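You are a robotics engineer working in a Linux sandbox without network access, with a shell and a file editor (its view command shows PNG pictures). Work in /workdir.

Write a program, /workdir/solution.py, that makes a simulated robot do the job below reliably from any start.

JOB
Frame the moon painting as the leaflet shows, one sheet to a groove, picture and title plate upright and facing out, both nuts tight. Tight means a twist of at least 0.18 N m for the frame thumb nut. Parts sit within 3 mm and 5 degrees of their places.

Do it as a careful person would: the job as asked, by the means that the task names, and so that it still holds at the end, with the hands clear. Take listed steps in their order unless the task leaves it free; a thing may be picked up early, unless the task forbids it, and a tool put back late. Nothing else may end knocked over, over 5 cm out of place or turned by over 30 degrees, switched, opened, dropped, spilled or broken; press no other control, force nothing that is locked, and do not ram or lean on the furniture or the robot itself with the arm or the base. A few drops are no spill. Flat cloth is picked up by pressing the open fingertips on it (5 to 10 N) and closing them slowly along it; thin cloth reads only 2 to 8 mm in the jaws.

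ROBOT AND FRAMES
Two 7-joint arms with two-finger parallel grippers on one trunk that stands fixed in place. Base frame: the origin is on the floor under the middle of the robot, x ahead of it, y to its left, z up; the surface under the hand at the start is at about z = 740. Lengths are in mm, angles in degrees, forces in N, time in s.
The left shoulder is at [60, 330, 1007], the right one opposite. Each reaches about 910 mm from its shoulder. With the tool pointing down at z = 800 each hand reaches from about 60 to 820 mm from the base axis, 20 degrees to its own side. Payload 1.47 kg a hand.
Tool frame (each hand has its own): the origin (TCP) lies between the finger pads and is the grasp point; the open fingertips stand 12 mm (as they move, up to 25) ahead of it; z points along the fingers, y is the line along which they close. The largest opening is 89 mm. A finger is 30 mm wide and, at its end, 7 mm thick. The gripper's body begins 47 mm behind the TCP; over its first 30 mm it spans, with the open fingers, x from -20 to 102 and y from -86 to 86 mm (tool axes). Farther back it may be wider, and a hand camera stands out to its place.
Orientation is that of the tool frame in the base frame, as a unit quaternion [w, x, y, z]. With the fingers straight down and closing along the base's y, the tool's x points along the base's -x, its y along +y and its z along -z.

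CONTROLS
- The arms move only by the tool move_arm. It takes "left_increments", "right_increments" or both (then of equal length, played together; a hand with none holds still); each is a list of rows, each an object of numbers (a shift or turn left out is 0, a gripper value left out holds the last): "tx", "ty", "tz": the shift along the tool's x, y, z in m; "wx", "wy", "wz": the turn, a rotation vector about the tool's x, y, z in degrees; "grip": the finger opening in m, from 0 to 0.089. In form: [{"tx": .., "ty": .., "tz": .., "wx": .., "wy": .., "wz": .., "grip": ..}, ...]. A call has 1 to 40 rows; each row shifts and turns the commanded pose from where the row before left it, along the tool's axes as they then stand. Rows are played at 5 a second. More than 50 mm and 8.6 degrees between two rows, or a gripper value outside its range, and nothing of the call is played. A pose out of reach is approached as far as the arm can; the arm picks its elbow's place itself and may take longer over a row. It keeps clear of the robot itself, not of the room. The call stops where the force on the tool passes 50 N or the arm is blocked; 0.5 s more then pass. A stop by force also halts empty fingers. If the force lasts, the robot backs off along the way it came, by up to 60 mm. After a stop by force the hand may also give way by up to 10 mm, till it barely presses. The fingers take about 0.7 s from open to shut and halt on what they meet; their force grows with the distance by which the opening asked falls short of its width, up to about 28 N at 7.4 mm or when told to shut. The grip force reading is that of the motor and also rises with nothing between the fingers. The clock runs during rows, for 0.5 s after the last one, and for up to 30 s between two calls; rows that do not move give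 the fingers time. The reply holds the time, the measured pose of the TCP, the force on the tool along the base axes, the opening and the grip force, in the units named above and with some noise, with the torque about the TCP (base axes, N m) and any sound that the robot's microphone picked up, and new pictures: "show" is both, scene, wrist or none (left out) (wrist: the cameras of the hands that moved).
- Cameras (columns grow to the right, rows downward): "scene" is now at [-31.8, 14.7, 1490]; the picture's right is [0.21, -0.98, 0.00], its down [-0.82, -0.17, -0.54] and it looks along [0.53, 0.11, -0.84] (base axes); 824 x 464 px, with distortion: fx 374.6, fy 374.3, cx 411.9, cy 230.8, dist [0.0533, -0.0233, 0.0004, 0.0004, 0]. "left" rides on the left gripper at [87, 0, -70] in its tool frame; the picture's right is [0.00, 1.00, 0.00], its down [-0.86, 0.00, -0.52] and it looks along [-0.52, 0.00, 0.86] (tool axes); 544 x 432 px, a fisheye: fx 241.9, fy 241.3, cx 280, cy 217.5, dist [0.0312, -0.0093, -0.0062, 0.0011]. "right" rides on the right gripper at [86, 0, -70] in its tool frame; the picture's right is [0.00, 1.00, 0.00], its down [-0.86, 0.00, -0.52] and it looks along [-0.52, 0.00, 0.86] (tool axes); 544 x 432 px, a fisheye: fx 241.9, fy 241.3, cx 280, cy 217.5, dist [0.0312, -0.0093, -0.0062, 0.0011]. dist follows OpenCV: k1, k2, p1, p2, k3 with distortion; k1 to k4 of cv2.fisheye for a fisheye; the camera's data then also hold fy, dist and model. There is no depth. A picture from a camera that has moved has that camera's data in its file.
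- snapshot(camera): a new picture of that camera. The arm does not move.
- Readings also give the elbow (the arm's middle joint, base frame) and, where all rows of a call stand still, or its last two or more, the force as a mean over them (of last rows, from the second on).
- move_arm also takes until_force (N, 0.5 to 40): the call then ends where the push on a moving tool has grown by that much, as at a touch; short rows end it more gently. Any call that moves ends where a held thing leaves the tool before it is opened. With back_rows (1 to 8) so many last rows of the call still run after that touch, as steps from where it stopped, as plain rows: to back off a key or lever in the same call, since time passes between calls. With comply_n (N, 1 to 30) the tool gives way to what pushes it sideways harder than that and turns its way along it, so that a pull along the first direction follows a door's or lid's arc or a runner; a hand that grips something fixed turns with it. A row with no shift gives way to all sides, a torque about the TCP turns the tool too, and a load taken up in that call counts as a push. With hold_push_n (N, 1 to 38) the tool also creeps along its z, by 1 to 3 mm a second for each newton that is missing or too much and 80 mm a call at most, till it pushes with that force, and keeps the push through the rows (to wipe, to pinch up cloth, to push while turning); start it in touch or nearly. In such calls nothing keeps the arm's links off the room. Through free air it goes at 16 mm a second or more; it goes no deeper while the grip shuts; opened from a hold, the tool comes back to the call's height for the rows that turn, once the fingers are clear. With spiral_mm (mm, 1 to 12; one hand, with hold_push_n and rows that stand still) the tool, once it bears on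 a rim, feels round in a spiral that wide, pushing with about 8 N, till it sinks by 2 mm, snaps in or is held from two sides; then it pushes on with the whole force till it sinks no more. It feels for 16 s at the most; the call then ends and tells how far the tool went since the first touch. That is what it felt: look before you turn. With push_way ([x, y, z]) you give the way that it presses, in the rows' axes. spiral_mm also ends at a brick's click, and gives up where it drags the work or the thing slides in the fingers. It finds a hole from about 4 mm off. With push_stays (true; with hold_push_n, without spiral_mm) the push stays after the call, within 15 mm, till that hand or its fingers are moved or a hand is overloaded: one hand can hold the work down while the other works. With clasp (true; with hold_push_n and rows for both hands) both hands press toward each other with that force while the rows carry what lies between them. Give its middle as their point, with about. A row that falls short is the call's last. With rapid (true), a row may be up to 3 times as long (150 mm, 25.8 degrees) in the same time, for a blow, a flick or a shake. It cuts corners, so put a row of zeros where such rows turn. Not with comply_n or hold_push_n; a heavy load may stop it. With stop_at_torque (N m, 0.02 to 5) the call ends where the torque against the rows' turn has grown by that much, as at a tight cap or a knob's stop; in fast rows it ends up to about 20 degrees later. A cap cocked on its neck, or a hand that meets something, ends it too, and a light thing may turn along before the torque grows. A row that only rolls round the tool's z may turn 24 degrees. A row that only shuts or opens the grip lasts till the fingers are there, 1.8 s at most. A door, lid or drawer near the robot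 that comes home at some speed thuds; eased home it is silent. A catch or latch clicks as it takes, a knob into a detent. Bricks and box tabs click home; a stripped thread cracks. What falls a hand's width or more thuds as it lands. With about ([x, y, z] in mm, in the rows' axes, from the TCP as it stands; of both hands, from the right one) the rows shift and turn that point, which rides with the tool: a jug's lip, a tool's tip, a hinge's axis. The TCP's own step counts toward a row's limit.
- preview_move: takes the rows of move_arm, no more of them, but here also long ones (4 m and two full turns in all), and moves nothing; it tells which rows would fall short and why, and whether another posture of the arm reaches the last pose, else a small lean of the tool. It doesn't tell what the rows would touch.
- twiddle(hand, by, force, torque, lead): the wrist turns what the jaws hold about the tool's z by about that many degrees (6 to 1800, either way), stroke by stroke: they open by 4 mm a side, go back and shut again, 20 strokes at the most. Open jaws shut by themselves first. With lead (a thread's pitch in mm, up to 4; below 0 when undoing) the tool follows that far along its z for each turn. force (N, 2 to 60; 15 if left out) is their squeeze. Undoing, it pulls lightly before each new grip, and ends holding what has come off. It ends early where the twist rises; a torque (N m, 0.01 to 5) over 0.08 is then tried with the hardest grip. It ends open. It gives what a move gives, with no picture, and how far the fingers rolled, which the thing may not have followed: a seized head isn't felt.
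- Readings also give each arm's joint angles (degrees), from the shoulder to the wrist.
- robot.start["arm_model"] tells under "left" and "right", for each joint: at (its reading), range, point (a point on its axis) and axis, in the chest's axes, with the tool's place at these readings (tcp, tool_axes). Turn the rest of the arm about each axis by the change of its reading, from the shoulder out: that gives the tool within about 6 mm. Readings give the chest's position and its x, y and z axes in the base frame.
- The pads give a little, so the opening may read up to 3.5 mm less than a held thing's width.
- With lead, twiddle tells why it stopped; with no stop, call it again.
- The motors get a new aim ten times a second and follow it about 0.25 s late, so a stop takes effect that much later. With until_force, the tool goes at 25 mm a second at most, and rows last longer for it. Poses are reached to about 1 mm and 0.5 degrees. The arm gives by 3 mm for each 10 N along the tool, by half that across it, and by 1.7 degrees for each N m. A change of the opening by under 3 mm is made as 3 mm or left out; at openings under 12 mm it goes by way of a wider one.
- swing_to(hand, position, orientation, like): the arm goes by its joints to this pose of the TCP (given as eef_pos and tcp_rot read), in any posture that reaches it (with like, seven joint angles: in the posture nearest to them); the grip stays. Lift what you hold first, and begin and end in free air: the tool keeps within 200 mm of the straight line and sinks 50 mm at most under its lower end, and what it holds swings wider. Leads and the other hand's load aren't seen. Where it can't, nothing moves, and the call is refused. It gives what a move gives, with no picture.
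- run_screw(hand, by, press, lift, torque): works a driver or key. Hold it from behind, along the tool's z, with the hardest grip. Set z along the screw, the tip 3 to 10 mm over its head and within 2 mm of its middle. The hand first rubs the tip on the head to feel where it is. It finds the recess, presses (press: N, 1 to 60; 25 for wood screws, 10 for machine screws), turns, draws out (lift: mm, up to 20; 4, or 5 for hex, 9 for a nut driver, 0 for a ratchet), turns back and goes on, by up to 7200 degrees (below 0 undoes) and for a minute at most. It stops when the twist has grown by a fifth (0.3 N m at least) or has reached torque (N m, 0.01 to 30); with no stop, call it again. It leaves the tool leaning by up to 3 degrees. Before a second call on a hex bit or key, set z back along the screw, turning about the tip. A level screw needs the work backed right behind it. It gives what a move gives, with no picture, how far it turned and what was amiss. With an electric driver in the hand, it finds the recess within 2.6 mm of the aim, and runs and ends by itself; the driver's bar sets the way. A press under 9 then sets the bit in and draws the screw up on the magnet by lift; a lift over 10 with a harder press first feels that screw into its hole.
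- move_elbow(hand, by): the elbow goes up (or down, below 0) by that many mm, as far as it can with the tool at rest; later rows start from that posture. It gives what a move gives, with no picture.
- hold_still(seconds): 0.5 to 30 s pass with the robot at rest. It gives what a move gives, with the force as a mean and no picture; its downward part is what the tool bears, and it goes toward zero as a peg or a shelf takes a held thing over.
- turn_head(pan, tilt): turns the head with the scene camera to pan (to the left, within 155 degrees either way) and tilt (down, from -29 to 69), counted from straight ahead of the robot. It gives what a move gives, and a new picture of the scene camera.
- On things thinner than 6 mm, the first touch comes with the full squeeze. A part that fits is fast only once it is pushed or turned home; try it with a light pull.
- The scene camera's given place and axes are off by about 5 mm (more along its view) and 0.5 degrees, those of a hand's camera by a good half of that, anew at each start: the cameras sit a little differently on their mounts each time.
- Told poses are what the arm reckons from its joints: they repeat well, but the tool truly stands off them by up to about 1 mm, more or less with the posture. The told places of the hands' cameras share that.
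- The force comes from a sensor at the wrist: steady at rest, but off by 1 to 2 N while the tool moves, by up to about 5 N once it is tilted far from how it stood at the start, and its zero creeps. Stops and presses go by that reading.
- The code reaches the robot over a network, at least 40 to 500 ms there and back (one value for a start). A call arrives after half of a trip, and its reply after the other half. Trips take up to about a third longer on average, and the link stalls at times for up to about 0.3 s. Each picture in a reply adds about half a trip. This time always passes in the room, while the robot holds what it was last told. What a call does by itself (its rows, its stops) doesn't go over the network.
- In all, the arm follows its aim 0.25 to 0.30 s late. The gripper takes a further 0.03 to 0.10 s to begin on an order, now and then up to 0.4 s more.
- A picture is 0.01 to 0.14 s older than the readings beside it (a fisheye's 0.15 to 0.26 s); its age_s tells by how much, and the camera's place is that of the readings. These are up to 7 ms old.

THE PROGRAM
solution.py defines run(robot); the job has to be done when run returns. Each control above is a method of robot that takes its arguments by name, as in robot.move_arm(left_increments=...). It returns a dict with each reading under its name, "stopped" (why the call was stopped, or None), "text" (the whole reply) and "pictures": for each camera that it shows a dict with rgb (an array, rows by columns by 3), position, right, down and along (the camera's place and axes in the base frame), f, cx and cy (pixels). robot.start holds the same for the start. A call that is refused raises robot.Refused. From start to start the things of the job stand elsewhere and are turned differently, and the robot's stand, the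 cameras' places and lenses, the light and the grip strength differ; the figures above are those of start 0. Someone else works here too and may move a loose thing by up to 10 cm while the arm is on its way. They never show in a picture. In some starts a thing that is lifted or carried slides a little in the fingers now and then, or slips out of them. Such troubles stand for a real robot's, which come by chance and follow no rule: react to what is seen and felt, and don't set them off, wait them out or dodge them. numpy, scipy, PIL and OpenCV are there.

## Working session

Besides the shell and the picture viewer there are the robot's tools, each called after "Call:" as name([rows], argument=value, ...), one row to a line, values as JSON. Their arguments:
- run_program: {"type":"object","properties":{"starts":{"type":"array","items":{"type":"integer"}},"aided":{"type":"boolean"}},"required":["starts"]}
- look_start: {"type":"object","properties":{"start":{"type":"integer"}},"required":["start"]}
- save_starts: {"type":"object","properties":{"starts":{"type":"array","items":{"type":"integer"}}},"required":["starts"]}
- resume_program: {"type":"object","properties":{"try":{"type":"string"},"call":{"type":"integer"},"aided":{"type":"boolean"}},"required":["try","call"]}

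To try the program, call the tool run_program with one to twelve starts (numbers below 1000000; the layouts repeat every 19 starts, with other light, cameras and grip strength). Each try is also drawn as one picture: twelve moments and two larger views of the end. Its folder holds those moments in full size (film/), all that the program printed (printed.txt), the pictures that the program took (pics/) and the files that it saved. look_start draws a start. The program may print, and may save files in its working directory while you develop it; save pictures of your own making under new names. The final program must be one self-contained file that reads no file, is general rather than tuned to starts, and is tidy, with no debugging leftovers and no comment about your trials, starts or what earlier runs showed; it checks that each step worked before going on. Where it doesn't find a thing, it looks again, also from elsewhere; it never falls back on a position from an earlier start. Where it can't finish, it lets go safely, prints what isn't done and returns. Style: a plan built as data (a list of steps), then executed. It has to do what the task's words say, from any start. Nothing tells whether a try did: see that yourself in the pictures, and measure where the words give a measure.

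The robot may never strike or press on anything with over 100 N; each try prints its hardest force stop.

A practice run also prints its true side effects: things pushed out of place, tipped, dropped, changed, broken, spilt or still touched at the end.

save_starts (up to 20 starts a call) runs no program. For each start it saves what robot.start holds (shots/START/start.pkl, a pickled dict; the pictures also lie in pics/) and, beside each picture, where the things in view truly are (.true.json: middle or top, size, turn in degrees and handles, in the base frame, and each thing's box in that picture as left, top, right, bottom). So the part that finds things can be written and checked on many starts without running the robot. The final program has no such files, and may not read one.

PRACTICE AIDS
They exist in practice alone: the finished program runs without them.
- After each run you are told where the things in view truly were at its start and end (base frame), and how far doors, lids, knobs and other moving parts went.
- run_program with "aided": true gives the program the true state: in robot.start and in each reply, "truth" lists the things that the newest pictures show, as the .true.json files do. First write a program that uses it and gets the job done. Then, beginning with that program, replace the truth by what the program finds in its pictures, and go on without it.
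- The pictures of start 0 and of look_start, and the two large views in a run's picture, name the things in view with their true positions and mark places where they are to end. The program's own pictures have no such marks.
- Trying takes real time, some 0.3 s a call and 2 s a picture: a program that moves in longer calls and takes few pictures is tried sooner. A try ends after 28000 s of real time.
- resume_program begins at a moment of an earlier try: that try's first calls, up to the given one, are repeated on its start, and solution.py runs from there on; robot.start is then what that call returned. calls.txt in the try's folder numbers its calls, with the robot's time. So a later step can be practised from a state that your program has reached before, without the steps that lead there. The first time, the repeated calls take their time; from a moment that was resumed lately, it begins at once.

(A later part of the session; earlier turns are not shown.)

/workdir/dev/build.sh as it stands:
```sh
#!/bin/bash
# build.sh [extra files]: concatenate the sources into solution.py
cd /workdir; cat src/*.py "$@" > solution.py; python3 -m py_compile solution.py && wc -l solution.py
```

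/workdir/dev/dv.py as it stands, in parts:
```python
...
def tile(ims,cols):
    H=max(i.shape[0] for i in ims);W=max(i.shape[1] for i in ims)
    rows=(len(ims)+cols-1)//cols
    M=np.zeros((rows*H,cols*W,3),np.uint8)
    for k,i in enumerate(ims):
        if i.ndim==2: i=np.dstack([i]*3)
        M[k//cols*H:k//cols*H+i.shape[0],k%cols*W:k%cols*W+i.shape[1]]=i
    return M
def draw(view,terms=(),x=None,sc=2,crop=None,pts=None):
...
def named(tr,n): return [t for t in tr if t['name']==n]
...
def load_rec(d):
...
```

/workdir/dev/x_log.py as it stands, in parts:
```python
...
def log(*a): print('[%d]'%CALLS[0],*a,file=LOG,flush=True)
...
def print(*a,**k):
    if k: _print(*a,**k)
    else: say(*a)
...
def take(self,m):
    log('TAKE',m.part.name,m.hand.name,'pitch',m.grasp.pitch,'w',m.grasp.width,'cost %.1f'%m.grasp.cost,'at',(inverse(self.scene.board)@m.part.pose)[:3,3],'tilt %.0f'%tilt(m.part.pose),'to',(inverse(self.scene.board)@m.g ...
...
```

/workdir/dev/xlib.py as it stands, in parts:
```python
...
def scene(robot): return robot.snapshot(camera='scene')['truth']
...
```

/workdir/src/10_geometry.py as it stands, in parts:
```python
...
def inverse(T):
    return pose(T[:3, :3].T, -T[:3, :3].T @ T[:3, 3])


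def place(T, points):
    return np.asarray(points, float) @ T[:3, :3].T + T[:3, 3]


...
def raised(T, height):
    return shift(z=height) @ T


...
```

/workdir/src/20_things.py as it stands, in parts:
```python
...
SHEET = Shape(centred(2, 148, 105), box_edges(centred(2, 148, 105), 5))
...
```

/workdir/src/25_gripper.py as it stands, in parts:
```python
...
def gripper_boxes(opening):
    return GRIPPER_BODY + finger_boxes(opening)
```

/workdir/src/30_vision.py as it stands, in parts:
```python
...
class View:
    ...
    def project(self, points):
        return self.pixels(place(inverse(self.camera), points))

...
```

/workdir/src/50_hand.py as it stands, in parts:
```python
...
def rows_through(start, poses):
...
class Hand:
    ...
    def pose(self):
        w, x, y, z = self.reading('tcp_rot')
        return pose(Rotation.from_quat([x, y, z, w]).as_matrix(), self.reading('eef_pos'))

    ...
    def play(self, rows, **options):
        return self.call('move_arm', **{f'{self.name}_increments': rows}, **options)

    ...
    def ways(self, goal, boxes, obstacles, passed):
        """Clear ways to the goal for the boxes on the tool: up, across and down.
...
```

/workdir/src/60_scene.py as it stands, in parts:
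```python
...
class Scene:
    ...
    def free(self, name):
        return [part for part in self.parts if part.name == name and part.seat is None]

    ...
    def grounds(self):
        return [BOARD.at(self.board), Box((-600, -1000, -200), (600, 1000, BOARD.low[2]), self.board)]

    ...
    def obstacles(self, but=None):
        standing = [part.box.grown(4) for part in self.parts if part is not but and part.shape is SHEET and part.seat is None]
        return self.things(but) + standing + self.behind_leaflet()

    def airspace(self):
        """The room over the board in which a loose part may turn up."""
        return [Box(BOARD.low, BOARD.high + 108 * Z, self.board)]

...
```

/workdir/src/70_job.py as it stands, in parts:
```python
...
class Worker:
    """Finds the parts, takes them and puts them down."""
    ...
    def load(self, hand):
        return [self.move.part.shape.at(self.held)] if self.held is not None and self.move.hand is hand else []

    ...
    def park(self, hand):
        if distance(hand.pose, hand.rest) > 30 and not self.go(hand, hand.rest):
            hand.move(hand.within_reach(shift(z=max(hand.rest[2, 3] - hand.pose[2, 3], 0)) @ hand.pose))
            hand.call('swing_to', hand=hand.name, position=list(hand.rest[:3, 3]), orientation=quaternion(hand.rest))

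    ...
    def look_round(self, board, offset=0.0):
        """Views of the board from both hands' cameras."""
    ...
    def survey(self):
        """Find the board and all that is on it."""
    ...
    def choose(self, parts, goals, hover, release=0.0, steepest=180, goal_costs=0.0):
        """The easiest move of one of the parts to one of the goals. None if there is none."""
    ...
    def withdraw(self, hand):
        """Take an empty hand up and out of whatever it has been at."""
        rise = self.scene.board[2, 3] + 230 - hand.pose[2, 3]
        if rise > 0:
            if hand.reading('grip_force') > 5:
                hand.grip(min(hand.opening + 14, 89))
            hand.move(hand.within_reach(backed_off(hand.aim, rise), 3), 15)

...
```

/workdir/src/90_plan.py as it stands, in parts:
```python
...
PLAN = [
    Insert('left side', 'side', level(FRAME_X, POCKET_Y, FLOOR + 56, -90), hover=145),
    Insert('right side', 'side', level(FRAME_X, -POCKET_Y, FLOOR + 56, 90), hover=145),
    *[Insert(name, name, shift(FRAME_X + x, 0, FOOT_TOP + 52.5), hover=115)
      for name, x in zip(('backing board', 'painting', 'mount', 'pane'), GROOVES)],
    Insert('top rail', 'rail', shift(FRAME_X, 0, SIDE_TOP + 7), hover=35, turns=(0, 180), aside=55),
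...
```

View /workdir/runs/030_start46/film.png

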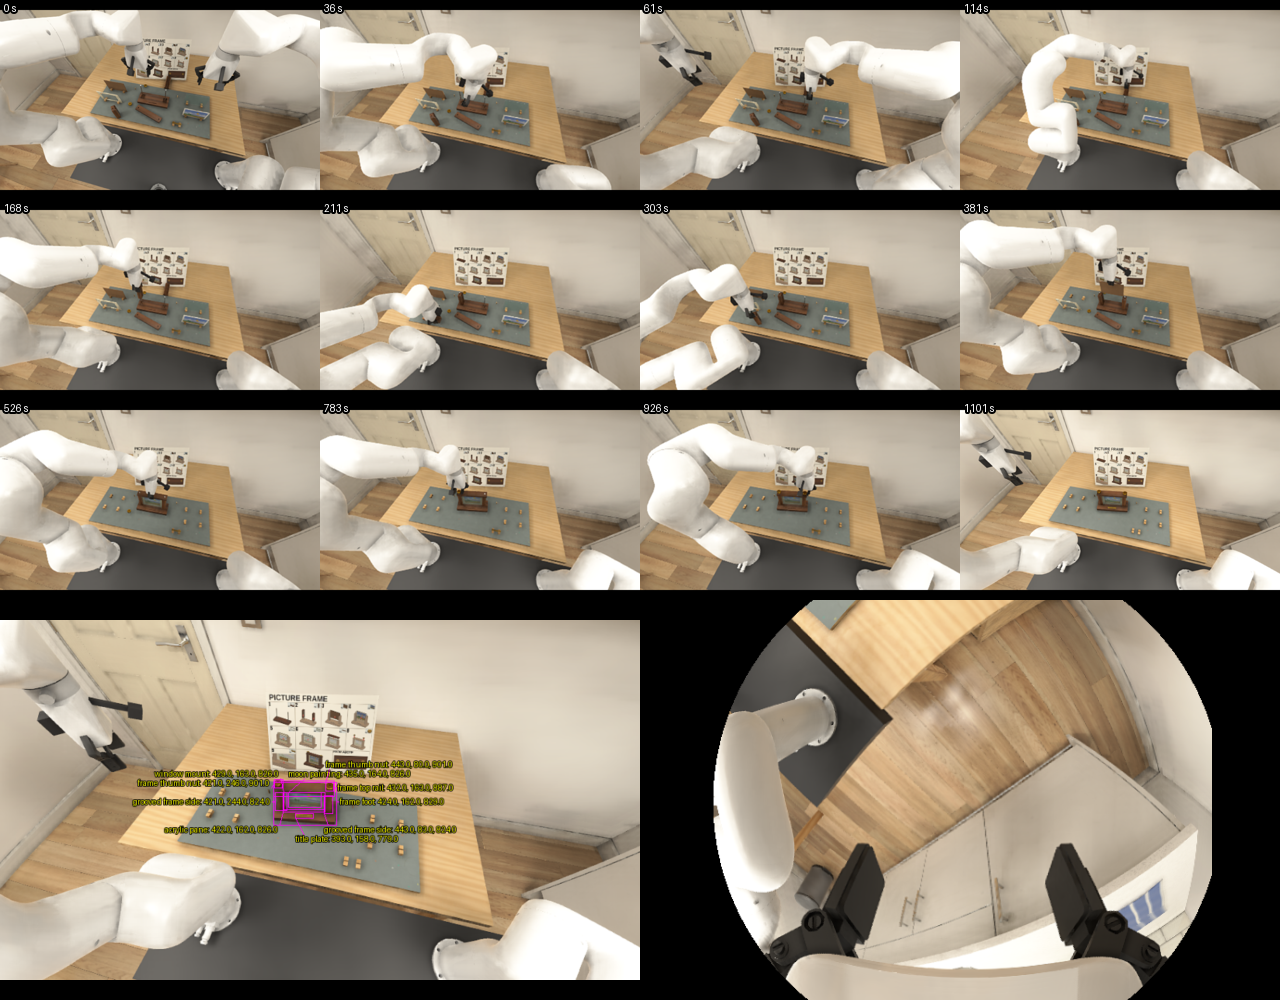

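```bash
cd /workdir && python3 - <<'E'
import cv2,numpy as np
ims=[]
for s in (46,38):
    a=cv2.imread(f'runs/030_start{s}/film.png');m=(a[...,0]>200)&(a[...,2]>200)&(a[...,1]<90);m[:600]=0;m[:,640:]=0
    y,x=[int(np.median(c)) for c in np.nonzero(m)]
    ims.append(cv2.resize(a[y-40:y+40,x-60:x+60],None,fx=5,fy=5,interpolation=cv2.INTER_CUBIC))
cv2.imwrite('/tmp/m.png',np.hstack(ims))
E
```

```text
(no output)
```

View /tmp/m.png

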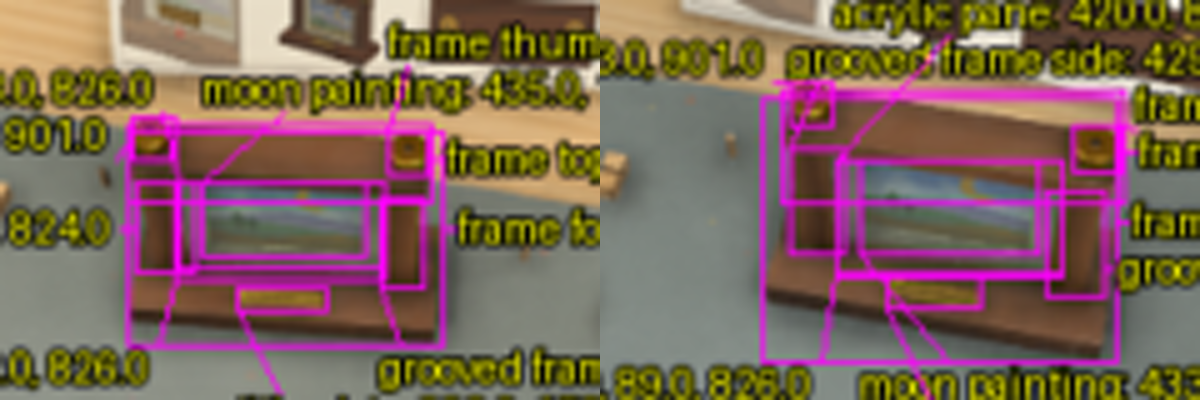

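```bash
cd /workdir && cat > /tmp/a.py <<'E'
exec(open('/workdir/dev/dv.py').read())
ims=[]
for d,n0,name in (('030_start40',103,'moon painting'),('030_start50',36,'backing board')):
    R=load_rec(d);V=[v for v in R['V'][n0:n0+14] if named(v.truth,name)]
    t=named(V[0].truth,name)[0];print(t,[v.n for v in V]);c=np.array(t['centre'],float)
    V=sorted(V,key=lambda v:np.linalg.norm(v.eye-c))[:3]
    for v in V:
        p=v.project(c);x=int(np.clip(p[0]-105,0,544-210));y=int(np.clip(p[1]-100,0,432-200))
        ims.append(draw(v,sc=2,crop=(x,y,x+210,y+200)))
cv2.imwrite('/tmp/m.png',tile(ims,3))
E
python3 /tmp/a.py; grep -h -B3 "slipped" runs/030_start*/log.txt | grep -E "left the tool|slipped" | cut -c1-260
```

```text
{'name': 'moon painting', 'centre': [440.0, -207.0, 777.0], 'size': [148.0, 2.0, 105.0], 'yaw': -91.0, 'tilt': 79, 'foot_top_z': [766.0, 789.0]} [103, 104, 105, 106, 107, 108, 109, 110, 111, 112, 113, 114, 115, 116]
{'name': 'backing board', 'centre': [503.0, 540.0, 761.0], 'size': [148.0, 2.0, 105.0], 'yaw': -91.0, 'tilt': 100, 'foot_top_z': [751.0, 771.0]} [36, 37, 38, 39, 40, 41, 42, 43, 44, 45, 46, 47, 48, 49]
[65]   t190 l move 21  p [ 398.9   86.3 1024.7] F [ 0.1  0.  -0.3] T [0.0, 0.02, 0.01] op 0.0 elb 1304 stopped in row 8: the held thing left the tool 
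[65] SAY right side: it slipped out of the left hand; looking again.
[304]   t962 l move 22  p [ 396.8 -171.  1065.3] F [-0.4  0.1  0.3] T [-0.03, -0.03, 0.01] op 0.0 elb 1221 stopped in row 11: the held thing left the tool 
[304] SAY painting: it slipped out of the left hand; looking again.
[241]   t871 r move 2  p [260.5 -31.9 777.5] F [-1.1 -0.4  1.6] T [-0.02, -0.11, -0.03] op 0.0 elb 1301 stopped in row 2: the held thing left the tool 
[241] SAY right nut: it slipped out of the right hand; looking again.
[78]   t234 l move 4  p [446.9 542.1 902.3] F [ 0.   0.1 -0.5] T [-0.03, -0.01, -0.01] op 0.0 elb 1301 stopped in row 4: the held thing left the tool 
[78] SAY backing board: it slipped out of the left hand; looking again.
[117]   t342 l move 22  p [446.9 544.2 953.6] F [-0.3  0.2 -0.7] T [-0.07, -0.01, 0.01] op 0.0 elb 1300 stopped in row 3: the held thing left the tool 
[117] SAY backing board: it slipped out of the left hand; looking again.
```

View /tmp/m.png

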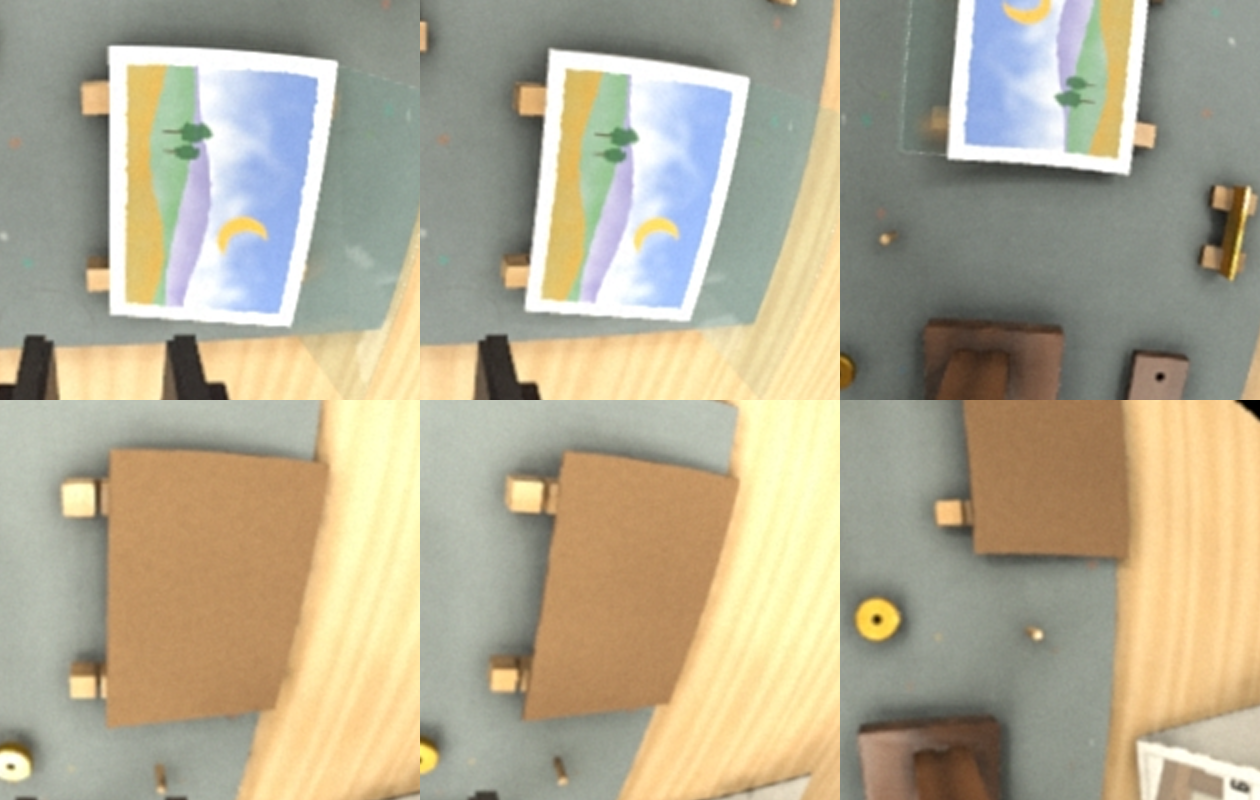

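```bash
cd /workdir && cat > dev/x_drop.py <<'E'

# dev experiment: let sheets and the plate fall on their way, and record views of where they land
def drop(w,name,k,rng):
    sc=w.scene;step=next(s for s in PLAN if getattr(s,'name','')==name);part=sc.free(name)[0]
    m=w.choose([part],np.array([sc.foot@step.seat]),step.hover,24*(part.shape is SHEET),90)
    w.take(m);h=m.hand
    legs=next(h.ways(raised(m.goal,step.hover+20)@inverse(w.held),gripper_boxes(2)+w.load(h),sc.obstacles(part)+sc.grounds(),sc.airspace()))
    poses=[T for leg in legs for T in leg];n=len(legs[0])
    k=int(k*n) if k<1 else n+int((k-1)*len(legs[1]))
    rows=rows_through(h.aim,poses[:k+1]);rows[-1]['grip']=0.03
    try: h.play(rows+[{}])
    except Slipped: pass
    REC.append(dict(who='drop',name=name,T=h.pose@w.held,views=[len(PICS)]));log('DROP',name,k,n,(inverse(sc.board)@h.pose@w.held)[:3,3])
    w.held=None;sc.parts.remove(part);w.withdraw(h)
def _run(robot):
    w=Worker(robot);w.survey();rng=np.random.default_rng(int(abs(w.scene.board[1,3])*1000)+int(robot.start['pictures']['left']['rgb'].sum()))
    if rng.random()<0.5: jobs=[('backing board',rng.uniform(0,1.25)),('painting',rng.uniform(0,1.25)),('plate',rng.uniform(0,1.5))]
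    else: jobs=[('backing board',rng.uniform(1.45,1.65)),('painting',rng.uniform(1.45,1.65)),('mount',rng.uniform(0,1.2)),('pane',rng.uniform(0,1.2)),('plate',rng.uniform(0,1.3))]
    for name,k in jobs:
        try: drop(w,name,k,rng)
        except Trouble as t: log('TROUBLE',name,t);w.held=None;[w.withdraw(h) for h in w.hands]
    REC.append(dict(who='after',name='',views=[len(PICS)],parts=[(p.name,p.pose) for p in w.scene.parts]))
    w.look_round(w.scene.board)
    for h in w.hands: w.park(h)
E
dev/build.sh dev/x_log.py dev/x_drop.py
```

```text
1762 solution.py
```

Call:
run_program(starts=[0,3,5,9,10,11,19,21,23,24,25,27], aided=true)

```text
start 0: the program ran to its end; ended at 254 s after 139 calls; force stops 0; side effects: none; picture: runs/031_start0/film.png
truly, at the start (base frame, mm): frame foot middle [422.0, 89.0, 829.0], turned -89.0 degrees; grooved frame side middle [595.0, 52.0, 791.0], turned 90.0 degrees; grooved frame side middle [597.0, -87.0, 789.0], turned 1.0 degrees; backing board middle [445.0, 379.0, 808.0], turned -89.0 degrees; moon painting middle [353.0, -202.0, 808.0], turned -89.0 degrees; window mount middle [345.0, 378.0, 808.0], turned -89.0 degrees; acrylic pane middle [458.0, -201.0, 808.0], turned -89.0 degrees; frame top rail middle [283.0, 79.0, 759.0], turned 92.0 degrees; title plate middle [279.0, -103.0, 767.0], turned -89.0 degrees; frame thumb nut middle [318.0, 220.0, 759.0], turned 105.0 degrees; frame thumb nut middle [487.0, -101.0, 759.0], turned 19.0 degrees; picture frame board middle [392.0, 88.0, 757.0], turned -89.0 degrees; picture frame leaflet middle [710.0, 122.0, 873.0], turned -93.0 degrees
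truly, at the end (base frame, mm): frame foot middle [422.0, 89.0, 829.0], turned -89.0 degrees; grooved frame side middle [595.0, 52.0, 791.0], turned 90.0 degrees; grooved frame side middle [597.0, -87.0, 789.0], turned 1.0 degrees; backing board middle [496.0, 358.0, 762.0], turned -89.0 degrees; moon painting middle [402.0, -201.0, 768.0], turned -89.0 degrees; window mount middle [345.0, 378.0, 808.0], turned -89.0 degrees; acrylic pane middle [460.0, -201.0, 808.0], turned -89.0 degrees; frame top rail middle [283.0, 79.0, 759.0], turned 92.0 degrees; title plate middle [310.0, -73.0, 753.0], turned -80.0 degrees; frame thumb nut middle [318.0, 220.0, 759.0], turned 105.0 degrees; frame thumb nut middle [487.0, -101.0, 759.0], turned 19.0 degrees

start 3: the program ran to its end; ended at 265 s after 137 calls; force stops 0; side effects: none; picture: runs/031_start3/film.png
truly, at the start (base frame, mm): frame foot middle [471.0, 204.0, 829.0], turned -90.0 degrees; grooved frame side middle [579.0, 298.0, 808.0], turned -168.0 degrees; grooved frame side middle [441.0, 25.0, 808.0], turned 64.0 degrees; backing board middle [501.0, 494.0, 808.0], turned -90.0 degrees; moon painting middle [396.0, -85.0, 808.0], turned -90.0 degrees; window mount middle [401.0, 495.0, 808.0], turned -90.0 degrees; acrylic pane middle [501.0, -86.0, 808.0], turned -90.0 degrees; frame top rail middle [356.0, 205.0, 759.0], turned -90.0 degrees; title plate middle [325.0, 15.0, 767.0], turned -90.0 degrees; frame thumb nut middle [384.0, 350.0, 759.0], turned -100.0 degrees; frame thumb nut middle [290.0, 97.0, 759.0], turned -7.0 degrees; picture frame board middle [441.0, 204.0, 757.0], turned -90.0 degrees; picture frame leaflet middle [762.0, 257.0, 873.0], turned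 -88.0 degrees
truly, at the end (base frame, mm): frame foot middle [471.0, 204.0, 829.0], turned -90.0 degrees; grooved frame side middle [579.0, 298.0, 808.0], turned -168.0 degrees; grooved frame side middle [441.0, 25.0, 808.0], turned 63.0 degrees; backing board middle [454.0, 415.0, 774.0], turned -90.0 degrees; moon painting middle [428.0, 1.0, 804.0], turned -52.0 degrees; window mount middle [399.0, 495.0, 809.0], turned -91.0 degrees; acrylic pane middle [501.0, -86.0, 808.0], turned -90.0 degrees; frame top rail middle [356.0, 205.0, 759.0], turned -90.0 degrees; title plate middle [335.0, 15.0, 762.0], turned -91.0 degrees; frame thumb nut middle [384.0, 350.0, 759.0], turned -100.0 degrees; frame thumb nut middle [290.0, 97.0, 759.0], turned -7.0 degrees

start 5: the program ran to its end; ended at 184 s after 97 calls; force stops 0; side effects: none; picture: runs/031_start5/film.png
truly, at the start (base frame, mm): frame foot middle [456.0, 88.0, 829.0], turned -90.0 degrees; grooved frame side middle [299.0, 312.0, 808.0], turned 98.0 degrees; grooved frame side middle [576.0, 124.0, 808.0], turned 85.0 degrees; backing board middle [485.0, 378.0, 808.0], turned -90.0 degrees; moon painting middle [380.0, -201.0, 808.0], turned -90.0 degrees; window mount middle [385.0, 379.0, 808.0], turned -90.0 degrees; acrylic pane middle [486.0, -202.0, 808.0], turned -90.0 degrees; frame top rail middle [341.0, 89.0, 759.0], turned -90.0 degrees; title plate middle [309.0, -101.0, 767.0], turned -90.0 degrees; frame thumb nut middle [364.0, 235.0, 759.0], turned -34.0 degrees; frame thumb nut middle [258.0, 76.0, 753.0], turned -34.0 degrees; picture frame board middle [426.0, 88.0, 757.0], turned -90.0 degrees; picture frame leaflet middle [740.0, 118.0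, 873.0], turned -91.0 degrees
truly, at the end (base frame, mm): frame foot middle [456.0, 88.0, 829.0], turned -90.0 degrees; grooved frame side middle [299.0, 312.0, 808.0], turned 98.0 degrees; grooved frame side middle [576.0, 124.0, 808.0], turned 85.0 degrees; backing board middle [485.0, 378.0, 808.0], turned -90.0 degrees; moon painting middle [380.0, -201.0, 808.0], turned -90.0 degrees; window mount middle [385.0, 379.0, 808.0], turned -90.0 degrees; acrylic pane middle [486.0, -202.0, 808.0], turned -90.0 degrees; frame top rail middle [341.0, 89.0, 759.0], turned -90.0 degrees; title plate middle [309.0, -101.0, 767.0], turned -90.0 degrees; frame thumb nut middle [364.0, 235.0, 759.0], turned -34.0 degrees; frame thumb nut middle [258.0, 76.0, 753.0], turned -34.0 degrees; picture frame board middle [426.0, 88.0, 757.0], turned -90.0 degrees; picture frame leaflet middle [740.0, 118.0, 873.0], turned -91.0 degrees
Traceback (most recent call last):
  File "solution.py", line 1732, in run
    try: _run(robot)
         ~~~~^^^^^^^
  File "solution.py", line 1758, in _run
    try: drop(w,name,k,rng)
         ~~~~^^^^^^^^^^^^^^
  File "solution.py", line 1744, in drop
    w.take(m);h=m.hand
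    ~~~~~~^^^
  File "solution.py", line 1721, in take
    log('TAKE',m.part.name,m.hand.name,'pitch',m.grasp.pitch,'w',m.grasp.width,'cost %.1f'%m.grasp.cost,'at',(inverse(self.scene.board)@m.part.pose)[:3,3],'tilt %.0f'%tilt(m.part.pose),'to',(inverse(self.scene.board)@m.goal)[:3,3],'cpu %.0f'%time.process_time());return _take(self,m)
               ^^^^^^
AttributeError: 'NoneType' object has no attribute 'part'

start 9: the program ran to its end; ended at 232 s after 130 calls; force stops 0; side effects: none; picture: runs/031_start9/film.png
truly, at the start (base frame, mm): frame foot middle [520.0, 135.0, 829.0], turned -93.0 degrees; grooved frame side middle [396.0, 353.0, 808.0], turned 33.0 degrees; grooved frame side middle [614.0, 14.0, 808.0], turned -39.0 degrees; backing board middle [560.0, 424.0, 808.0], turned -93.0 degrees; moon painting middle [434.0, -151.0, 808.0], turned -93.0 degrees; window mount middle [460.0, 428.0, 808.0], turned -93.0 degrees; acrylic pane middle [540.0, -156.0, 808.0], turned -93.0 degrees; frame top rail middle [405.0, 140.0, 759.0], turned -93.0 degrees; title plate middle [367.0, -48.0, 767.0], turned -93.0 degrees; frame thumb nut middle [471.0, 289.0, 759.0], turned 88.0 degrees; frame thumb nut middle [325.0, -22.0, 759.0], turned 128.0 degrees; picture frame board middle [490.0, 137.0, 757.0], turned -93.0 degrees
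truly, at the end (base frame, mm): frame foot middle [520.0, 135.0, 829.0], turned -93.0 degrees; grooved frame side middle [396.0, 353.0, 808.0], turned 33.0 degrees; grooved frame side middle [614.0, 14.0, 808.0], turned -39.0 degrees; backing board middle [559.0, 424.0, 808.0], turned -93.0 degrees; moon painting middle [375.0, -131.0, 773.0], turned -92.0 degrees; window mount middle [460.0, 428.0, 808.0], turned -93.0 degrees; acrylic pane middle [540.0, -156.0, 808.0], turned -93.0 degrees; frame top rail middle [405.0, 140.0, 759.0], turned -93.0 degrees; title plate middle [365.0, -48.0, 767.0], turned -92.0 degrees; frame thumb nut middle [471.0, 289.0, 759.0], turned 88.0 degrees; frame thumb nut middle [325.0, -22.0, 759.0], turned 128.0 degrees

start 10: the program ran to its end; ended at 133 s after 76 calls; force stops 0; side effects: none; picture: runs/031_start10/film.png
truly, at the start (base frame, mm): frame foot middle [513.0, 130.0, 829.0], turned -91.0 degrees; grooved frame side middle [604.0, 241.0, 808.0], turned 31.0 degrees; grooved frame side middle [376.0, 23.0, 808.0], turned 128.0 degrees; backing board middle [545.0, 420.0, 808.0], turned -91.0 degrees; moon painting middle [435.0, -158.0, 808.0], turned -91.0 degrees; window mount middle [445.0, 422.0, 808.0], turned -91.0 degrees; acrylic pane middle [541.0, -160.0, 808.0], turned -91.0 degrees; frame top rail middle [392.0, 168.0, 759.0], turned 67.0 degrees; title plate middle [365.0, -57.0, 767.0], turned -91.0 degrees; frame thumb nut middle [510.0, 270.0, 759.0], turned -17.0 degrees; frame thumb nut middle [506.0, -25.0, 759.0], turned -106.0 degrees; picture frame board middle [483.0, 131.0, 757.0], turned -91.0 degrees
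truly, at the end (base frame, mm): frame foot middle [513.0, 130.0, 829.0], turned -91.0 degrees; grooved frame side middle [604.0, 241.0, 808.0], turned 31.0 degrees; grooved frame side middle [376.0, 23.0, 808.0], turned 128.0 degrees; backing board middle [605.0, 409.0, 761.0], turned -91.0 degrees; moon painting middle [374.0, -158.0, 770.0], turned -91.0 degrees; acrylic pane middle [541.0, -160.0, 808.0], turned -91.0 degrees; frame top rail middle [392.0, 168.0, 759.0], turned 67.0 degrees; title plate middle [363.0, -57.0, 767.0], turned -91.0 degrees; frame thumb nut middle [510.0, 270.0, 759.0], turned -17.0 degrees; frame thumb nut middle [506.0, -25.0, 759.0], turned -106.0 degrees; picture frame board middle [483.0, 131.0, 757.0], turned -91.0 degrees
Traceback (most recent call last):
  File "solution.py", line 1732, in run
    try: _run(robot)
         ~~~~^^^^^^^
  File "solution.py", line 1758, in _run
    try: drop(w,name,k,rng)
         ~~~~^^^^^^^^^^^^^^
  File "solution.py", line 1744, in drop
    w.take(m);h=m.hand
    ~~~~~~^^^
  File "solution.py", line 1721, in take
    log('TAKE',m.part.name,m.hand.name,'pitch',m.grasp.pitch,'w',m.grasp.width,'cost %.1f'%m.grasp.cost,'at',(inverse(self.scene.board)@m.part.pose)[:3,3],'tilt %.0f'%tilt(m.part.pose),'to',(inverse(self.scene.board)@m.goal)[:3,3],'cpu %.0f'%time.process_time());return _take(self,m)
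               ^^^^^^
AttributeError: 'NoneType' object has no attribute 'part'

start 11: the program ran to its end; ended at 188 s after 99 calls; force stops 0; side effects: none; picture: runs/031_start11/film.png
truly, at the start (base frame, mm): frame foot middle [526.0, 264.0, 829.0], turned -89.0 degrees; grooved frame side middle [550.0, 105.0, 808.0], turned -134.0 degrees; grooved frame side middle [346.0, 231.0, 808.0], turned -102.0 degrees; backing board middle [549.0, 554.0, 808.0], turned -89.0 degrees; moon painting middle [457.0, -27.0, 808.0], turned -89.0 degrees; window mount middle [449.0, 553.0, 808.0], turned -89.0 degrees; acrylic pane middle [562.0, -26.0, 808.0], turned -89.0 degrees; frame top rail middle [411.0, 262.0, 759.0], turned -89.0 degrees; title plate middle [383.0, 72.0, 767.0], turned -89.0 degrees; frame thumb nut middle [417.0, 426.0, 759.0], turned 162.0 degrees; frame thumb nut middle [628.0, 182.0, 759.0], turned 41.0 degrees; picture frame board middle [496.0, 263.0, 757.0], turned -89.0 degrees
truly, at the end (base frame, mm): frame foot middle [526.0, 264.0, 829.0], turned -89.0 degrees; grooved frame side middle [550.0, 105.0, 808.0], turned -134.0 degrees; grooved frame side middle [346.0, 231.0, 808.0], turned -102.0 degrees; backing board middle [546.0, 367.0, 826.0], turned -90.0 degrees; moon painting middle [517.0, 139.0, 824.0], turned -93.0 degrees; window mount middle [388.0, 552.0, 761.0], turned -89.0 degrees; acrylic pane middle [617.0, -27.0, 761.0], turned -90.0 degrees; frame top rail middle [411.0, 262.0, 759.0], turned -89.0 degrees; title plate middle [383.0, 72.0, 767.0], turned -89.0 degrees; frame thumb nut middle [417.0, 426.0, 759.0], turned 162.0 degrees; picture frame board middle [496.0,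 263.0, 757.0], turned -89.0 degrees
Traceback (most recent call last):
  File "solution.py", line 1732, in run
    try: _run(robot)
         ~~~~^^^^^^^
  File "solution.py", line 1758, in _run
    try: drop(w,name,k,rng)
         ~~~~^^^^^^^^^^^^^^
  File "solution.py", line 1744, in drop
    w.take(m);h=m.hand
    ~~~~~~^^^
  File "solution.py", line 1721, in take
    log('TAKE',m.part.name,m.hand.name,'pitch',m.grasp.pitch,'w',m.grasp.width,'cost %.1f'%m.grasp.cost,'at',(inverse(self.scene.board)@m.part.pose)[:3,3],'tilt %.0f'%tilt(m.part.pose),'to',(inverse(self.scene.board)@m.goal)[:3,3],'cpu %.0f'%time.process_time());return _take(self,m)
               ^^^^^^
AttributeError: 'NoneType' object has no attribute 'part'

start 19: the program ran to its end; ended at 308 s after 173 calls; force stops 0; side effects: none; picture: runs/031_start19/film.png
truly, at the start (base frame, mm): frame foot middle [422.0, 89.0, 829.0], turned -89.0 degrees; grooved frame side middle [595.0, 52.0, 791.0], turned 90.0 degrees; grooved frame side middle [597.0, -87.0, 789.0], turned 1.0 degrees; backing board middle [445.0, 379.0, 808.0], turned -89.0 degrees; moon painting middle [353.0, -202.0, 808.0], turned -89.0 degrees; window mount middle [345.0, 378.0, 808.0], turned -89.0 degrees; acrylic pane middle [458.0, -201.0, 808.0], turned -89.0 degrees; frame top rail middle [283.0, 79.0, 759.0], turned 92.0 degrees; title plate middle [279.0, -103.0, 767.0], turned -89.0 degrees; frame thumb nut middle [318.0, 220.0, 759.0], turned 105.0 degrees; frame thumb nut middle [487.0, -101.0, 759.0], turned 19.0 degrees; picture frame board middle [392.0, 88.0, 757.0], turned -89.0 degrees; picture frame leaflet middle [710.0, 122.0, 873.0], turned -93.0 degrees
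truly, at the end (base frame, mm): frame foot middle [422.0, 89.0, 829.0], turned -89.0 degrees; grooved frame side middle [595.0, 52.0, 791.0], turned 90.0 degrees; grooved frame side middle [597.0, -87.0, 789.0], turned 1.0 degrees; backing board middle [388.0, 340.0, 782.0], turned -87.0 degrees; moon painting middle [292.0, -205.0, 770.0], turned -89.0 degrees; window mount middle [343.0, 378.0, 809.0], turned -89.0 degrees; acrylic pane middle [458.0, -201.0, 808.0], turned -89.0 degrees; frame top rail middle [283.0, 79.0, 759.0], turned 92.0 degrees; title plate middle [278.0, -103.0, 767.0], turned -89.0 degrees; frame thumb nut middle [318.0, 220.0, 759.0], turned 105.0 degrees; frame thumb nut middle [487.0, -101.0, 759.0], turned 19.0 degrees

start 21: the program ran to its end; ended at 105 s after 57 calls; force stops 0; side effects: none; picture: runs/031_start21/film.png
truly, at the start (base frame, mm): frame foot middle [464.0, 81.0, 829.0], turned -91.0 degrees; grooved frame side middle [653.0, -74.0, 788.0], turned 175.0 degrees; grooved frame side middle [437.0, -93.0, 808.0], turned 142.0 degrees; backing board middle [495.0, 371.0, 808.0], turned -91.0 degrees; moon painting middle [387.0, -208.0, 808.0], turned -91.0 degrees; window mount middle [395.0, 372.0, 808.0], turned -91.0 degrees; acrylic pane middle [492.0, -209.0, 808.0], turned -91.0 degrees; frame top rail middle [349.0, 83.0, 759.0], turned -91.0 degrees; title plate middle [316.0, -107.0, 767.0], turned -91.0 degrees; frame thumb nut middle [449.0, 223.0, 759.0], turned -109.0 degrees; frame thumb nut middle [574.0, 10.0, 759.0], turned 177.0 degrees; picture frame board middle [434.0, 82.0, 757.0], turned -91.0 degrees; picture frame leaflet middle [782.0, 74.0, 873.0], turned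 -99.0 degrees
truly, at the end (base frame, mm): frame foot middle [464.0, 81.0, 829.0], turned -91.0 degrees; grooved frame side middle [653.0, -74.0, 788.0], turned 175.0 degrees; grooved frame side middle [437.0, -93.0, 808.0], turned 142.0 degrees; backing board middle [495.0, 371.0, 808.0], turned -91.0 degrees; moon painting middle [387.0, -208.0, 808.0], turned -91.0 degrees; window mount middle [395.0, 372.0, 808.0], turned -91.0 degrees; acrylic pane middle [492.0, -209.0, 808.0], turned -91.0 degrees; frame top rail middle [349.0, 83.0, 759.0], turned -91.0 degrees; title plate middle [316.0, -107.0, 767.0], turned -91.0 degrees; frame thumb nut middle [449.0, 223.0, 759.0], turned -109.0 degrees; frame thumb nut middle [574.0, 10.0, 759.0], turned 177.0 degrees; picture frame board middle [434.0, 82.0, 757.0], turned -91.0 degrees; picture frame leaflet middle [782.0, 74.0, 873.0], turned -99.0 degrees
Traceback (most recent call last):
  File "solution.py", line 1732, in run
    try: _run(robot)
         ~~~~^^^^^^^
  File "solution.py", line 1758, in _run
    try: drop(w,name,k,rng)
         ~~~~^^^^^^^^^^^^^^
  File "solution.py", line 1744, in drop
    w.take(m);h=m.hand
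    ~~~~~~^^^
  File "solution.py", line 1721, in take
    log('TAKE',m.part.name,m.hand.name,'pitch',m.grasp.pitch,'w',m.grasp.width,'cost %.1f'%m.grasp.cost,'at',(inverse(self.scene.board)@m.part.pose)[:3,3],'tilt %.0f'%tilt(m.part.pose),'to',(inverse(self.scene.board)@m.goal)[:3,3],'cpu %.0f'%time.process_time());return _take(self,m)
               ^^^^^^
AttributeError: 'NoneType' object has no attribute 'part'

start 23: the program ran to its end; ended at 238 s after 135 calls; force stops 0; side effects: none; picture: runs/031_start23/film.png
truly, at the start (base frame, mm): frame foot middle [465.0, 110.0, 829.0], turned -90.0 degrees; grooved frame side middle [563.0, 323.0, 808.0], turned 174.0 degrees; grooved frame side middle [499.0, -65.0, 808.0], turned 6.0 degrees; backing board middle [492.0, 400.0, 808.0], turned -90.0 degrees; moon painting middle [392.0, -180.0, 808.0], turned -90.0 degrees; window mount middle [392.0, 400.0, 808.0], turned -90.0 degrees; acrylic pane middle [497.0, -180.0, 808.0], turned -90.0 degrees; frame top rail middle [370.0, 76.0, 759.0], turned -94.0 degrees; title plate middle [320.0, -80.0, 767.0], turned -90.0 degrees; frame thumb nut middle [414.0, 284.0, 759.0], turned -105.0 degrees; frame thumb nut middle [263.0, -30.0, 749.0], turned -72.0 degrees; picture frame board middle [435.0, 110.0, 757.0], turned -90.0 degrees
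truly, at the end (base frame, mm): frame foot middle [465.0, 110.0, 829.0], turned -90.0 degrees; grooved frame side middle [563.0, 323.0, 808.0], turned 174.0 degrees; grooved frame side middle [499.0, -65.0, 808.0], turned 6.0 degrees; backing board middle [445.0, 397.0, 777.0], turned -90.0 degrees; moon painting middle [329.0, -179.0, 770.0], turned -90.0 degrees; window mount middle [389.0, 400.0, 809.0], turned -90.0 degrees; acrylic pane middle [497.0, -180.0, 808.0], turned -90.0 degrees; frame top rail middle [370.0, 76.0, 759.0], turned -94.0 degrees; title plate middle [322.0, -80.0, 767.0], turned -90.0 degrees; frame thumb nut middle [414.0, 284.0, 759.0], turned -105.0 degrees; frame thumb nut middle [262.0, -30.0, 749.0], turned -72.0 degrees

start 24: the program ran to its end; ended at 95 s after 57 calls; force stops 0; side effects: none; picture: runs/031_start24/film.png
truly, at the start (base frame, mm): frame foot middle [456.0, 88.0, 829.0], turned -90.0 degrees; grooved frame side middle [299.0, 312.0, 808.0], turned 98.0 degrees; grooved frame side middle [576.0, 124.0, 808.0], turned 85.0 degrees; backing board middle [485.0, 378.0, 808.0], turned -90.0 degrees; moon painting middle [380.0, -201.0, 808.0], turned -90.0 degrees; window mount middle [385.0, 379.0, 808.0], turned -90.0 degrees; acrylic pane middle [486.0, -202.0, 808.0], turned -90.0 degrees; frame top rail middle [341.0, 89.0, 759.0], turned -90.0 degrees; title plate middle [309.0, -101.0, 767.0], turned -90.0 degrees; frame thumb nut middle [364.0, 235.0, 759.0], turned -34.0 degrees; frame thumb nut middle [258.0, 76.0, 753.0], turned -34.0 degrees; picture frame board middle [426.0, 88.0, 757.0], turned -90.0 degrees; picture frame leaflet middle [740.0, 118.0, 873.0],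 turned -91.0 degrees
truly, at the end (base frame, mm): frame foot middle [456.0, 88.0, 829.0], turned -90.0 degrees; grooved frame side middle [299.0, 312.0, 808.0], turned 98.0 degrees; grooved frame side middle [576.0, 124.0, 808.0], turned 85.0 degrees; backing board middle [485.0, 378.0, 808.0], turned -90.0 degrees; moon painting middle [380.0, -201.0, 808.0], turned -90.0 degrees; window mount middle [385.0, 379.0, 808.0], turned -90.0 degrees; acrylic pane middle [486.0, -202.0, 808.0], turned -90.0 degrees; frame top rail middle [341.0, 89.0, 759.0], turned -90.0 degrees; title plate middle [309.0, -101.0, 767.0], turned -90.0 degrees; frame thumb nut middle [364.0, 235.0, 759.0], turned -34.0 degrees; frame thumb nut middle [258.0, 76.0, 753.0], turned -34.0 degrees; picture frame leaflet middle [740.0, 118.0, 873.0], turned -91.0 degrees; picture frame board middle [426.0, 88.0, 757.0], turned -90.0 degrees
Traceback (most recent call last):
  File "solution.py", line 1732, in run
    try: _run(robot)
         ~~~~^^^^^^^
  File "solution.py", line 1758, in _run
    try: drop(w,name,k,rng)
         ~~~~^^^^^^^^^^^^^^
  File "solution.py", line 1744, in drop
    w.take(m);h=m.hand
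    ~~~~~~^^^
  File "solution.py", line 1721, in take
    log('TAKE',m.part.name,m.hand.name,'pitch',m.grasp.pitch,'w',m.grasp.width,'cost %.1f'%m.grasp.cost,'at',(inverse(self.scene.board)@m.part.pose)[:3,3],'tilt %.0f'%tilt(m.part.pose),'to',(inverse(self.scene.board)@m.goal)[:3,3],'cpu %.0f'%time.process_time());return _take(self,m)
               ^^^^^^
AttributeError: 'NoneType' object has no attribute 'part'

start 25: the program ran to its end; ended at 231 s after 129 calls; force stops 0; side effects: none; picture: runs/031_start25/film.png
truly, at the start (base frame, mm): frame foot middle [516.0, 165.0, 829.0], turned -89.0 degrees; grooved frame side middle [624.0, 196.0, 808.0], turned 159.0 degrees; grooved frame side middle [553.0, 13.0, 808.0], turned -2.0 degrees; backing board middle [537.0, 455.0, 808.0], turned -89.0 degrees; moon painting middle [448.0, -126.0, 808.0], turned -89.0 degrees; window mount middle [437.0, 454.0, 808.0], turned -89.0 degrees; acrylic pane middle [553.0, -124.0, 808.0], turned -89.0 degrees; frame top rail middle [401.0, 163.0, 759.0], turned -89.0 degrees; title plate middle [374.0, -28.0, 767.0], turned -89.0 degrees; frame thumb nut middle [434.0, 326.0, 759.0], turned -133.0 degrees; frame thumb nut middle [656.0, 113.0, 751.0], turned 86.0 degrees; picture frame board middle [486.0, 164.0, 757.0], turned -89.0 degrees
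truly, at the end (base frame, mm): frame foot middle [516.0, 165.0, 829.0], turned -89.0 degrees; grooved frame side middle [624.0, 196.0, 808.0], turned 159.0 degrees; grooved frame side middle [553.0, 13.0, 808.0], turned -2.0 degrees; backing board middle [605.0, 457.0, 759.0], turned -89.0 degrees; moon painting middle [388.0, -128.0, 770.0], turned -89.0 degrees; window mount middle [437.0, 454.0, 808.0], turned -89.0 degrees; acrylic pane middle [553.0, -124.0, 808.0], turned -89.0 degrees; frame top rail middle [401.0, 163.0, 759.0], turned -89.0 degrees; title plate middle [376.0, -28.0, 767.0], turned -89.0 degrees; frame thumb nut middle [434.0, 326.0, 759.0], turned -133.0 degrees; frame thumb nut middle [656.0, 113.0, 751.0], turned 86.0 degrees

start 27: the program ran to its end; ended at 282 s after 163 calls; force stops 0; side effects: none; picture: runs/031_start27/film.png
truly, at the start (base frame, mm): frame foot middle [412.0, 159.0, 829.0], turned -90.0 degrees; grooved frame side middle [240.0, 359.0, 808.0], turned -53.0 degrees; grooved frame side middle [598.0, 91.0, 762.0], turned -116.0 degrees; backing board middle [438.0, 449.0, 808.0], turned -90.0 degrees; moon painting middle [340.0, -131.0, 808.0], turned -90.0 degrees; window mount middle [338.0, 449.0, 808.0], turned -90.0 degrees; acrylic pane middle [445.0, -131.0, 808.0], turned -90.0 degrees; frame top rail middle [299.0, 167.0, 759.0], turned -109.0 degrees; title plate middle [267.0, -32.0, 767.0], turned -90.0 degrees; frame thumb nut middle [342.0, 315.0, 759.0], turned -112.0 degrees; frame thumb nut middle [529.0, 256.0, 759.0], turned 143.0 degrees; picture frame board middle [382.0, 159.0, 757.0], turned -90.0 degrees; picture frame leaflet middle [734.0, 171.0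, 873.0], turned -80.0 degrees
truly, at the end (base frame, mm): frame foot middle [412.0, 159.0, 829.0], turned -90.0 degrees; grooved frame side middle [240.0, 359.0, 808.0], turned -53.0 degrees; grooved frame side middle [598.0, 91.0, 762.0], turned -116.0 degrees; backing board middle [510.0, 313.0, 769.0], turned -75.0 degrees; moon painting middle [372.0, 47.0, 776.0], turned -62.0 degrees; window mount middle [293.0, 456.0, 763.0], turned -80.0 degrees; acrylic pane middle [500.0, -130.0, 761.0], turned -89.0 degrees; frame top rail middle [298.0, 167.0, 759.0], turned -109.0 degrees; title plate middle [278.0, -34.0, 762.0], turned -90.0 degrees; frame thumb nut middle [342.0, 315.0, 759.0], turned -112.0 degrees
```

```bash
cd /workdir && cat > /tmp/a.py <<'E'
exec(open('/workdir/dev/dv.py').read())
ims=[]
for s,name in ((27,'acrylic pane'),(27,'window mount'),(27,'moon painting'),(27,'backing board'),(19,'moon painting'),(19,'backing board'),(3,'moon painting'),(3,'title plate'),(0,'title plate'),(25,'backing board'),(0,'moon painting'),(9,'moon painting')):
    R=load_rec('031_start%d'%s+'/' if 0 else '/workdir/runs/031_start%d'%s);n0=[r for r in R['rec'] if r['who']=='after'][0]['views'][0]
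    V=[v for v in R['V'][n0:] if named(v.truth,name)]
    t=named(V[0].truth,name)[0];c=np.array(t['centre'],float);print(s,name,place(inverse(R['board']),c).round(),t['tilt'],np.array(t['foot_top_z'])-752)
    v=min(V,key=lambda v:np.linalg.norm(v.eye-c)+0.5*np.linalg.norm(v.project(c)-(280,200)))
    p=v.project(c);x=int(np.clip(p[0]-110,0,544-220));y=int(np.clip(p[1]-100,0,432-200))
    ims.append(draw(v,sc=1.5,crop=(x,y,x+220,y+200)))
cv2.imwrite('/tmp/m.png',tile(ims,4))
E
python3 /tmp/a.py
```

```text
27 acrylic pane [ 119. -290.   10.] 100 [-2. 19.]
27 window mount [-88. 296.  12.] 99 [ 0. 22.]
27 moon painting [  -9. -113.   25.] 79 [ 6. 43.]
27 backing board [129. 153.  18.] 105 [ 0. 35.]
19 moon painting [-105. -292.   20.] 97 [ 0. 37.]
19 backing board [ -1. 252.  32.] 56 [ 0. 60.]
3 moon painting [ -13. -202.   53.] 6 [  0. 105.]
3 title plate [-106. -189.   11.] 90 [ 9. 11.]
0 title plate [ -84. -162.    1.] 90 [0. 2.]
25 backing board [124. 288.   9.] 100 [-3. 18.]
0 moon painting [   6. -292.   16.] 90 [15. 17.]
9 moon painting [-103. -271.   21.] 99 [ 0. 42.]
```

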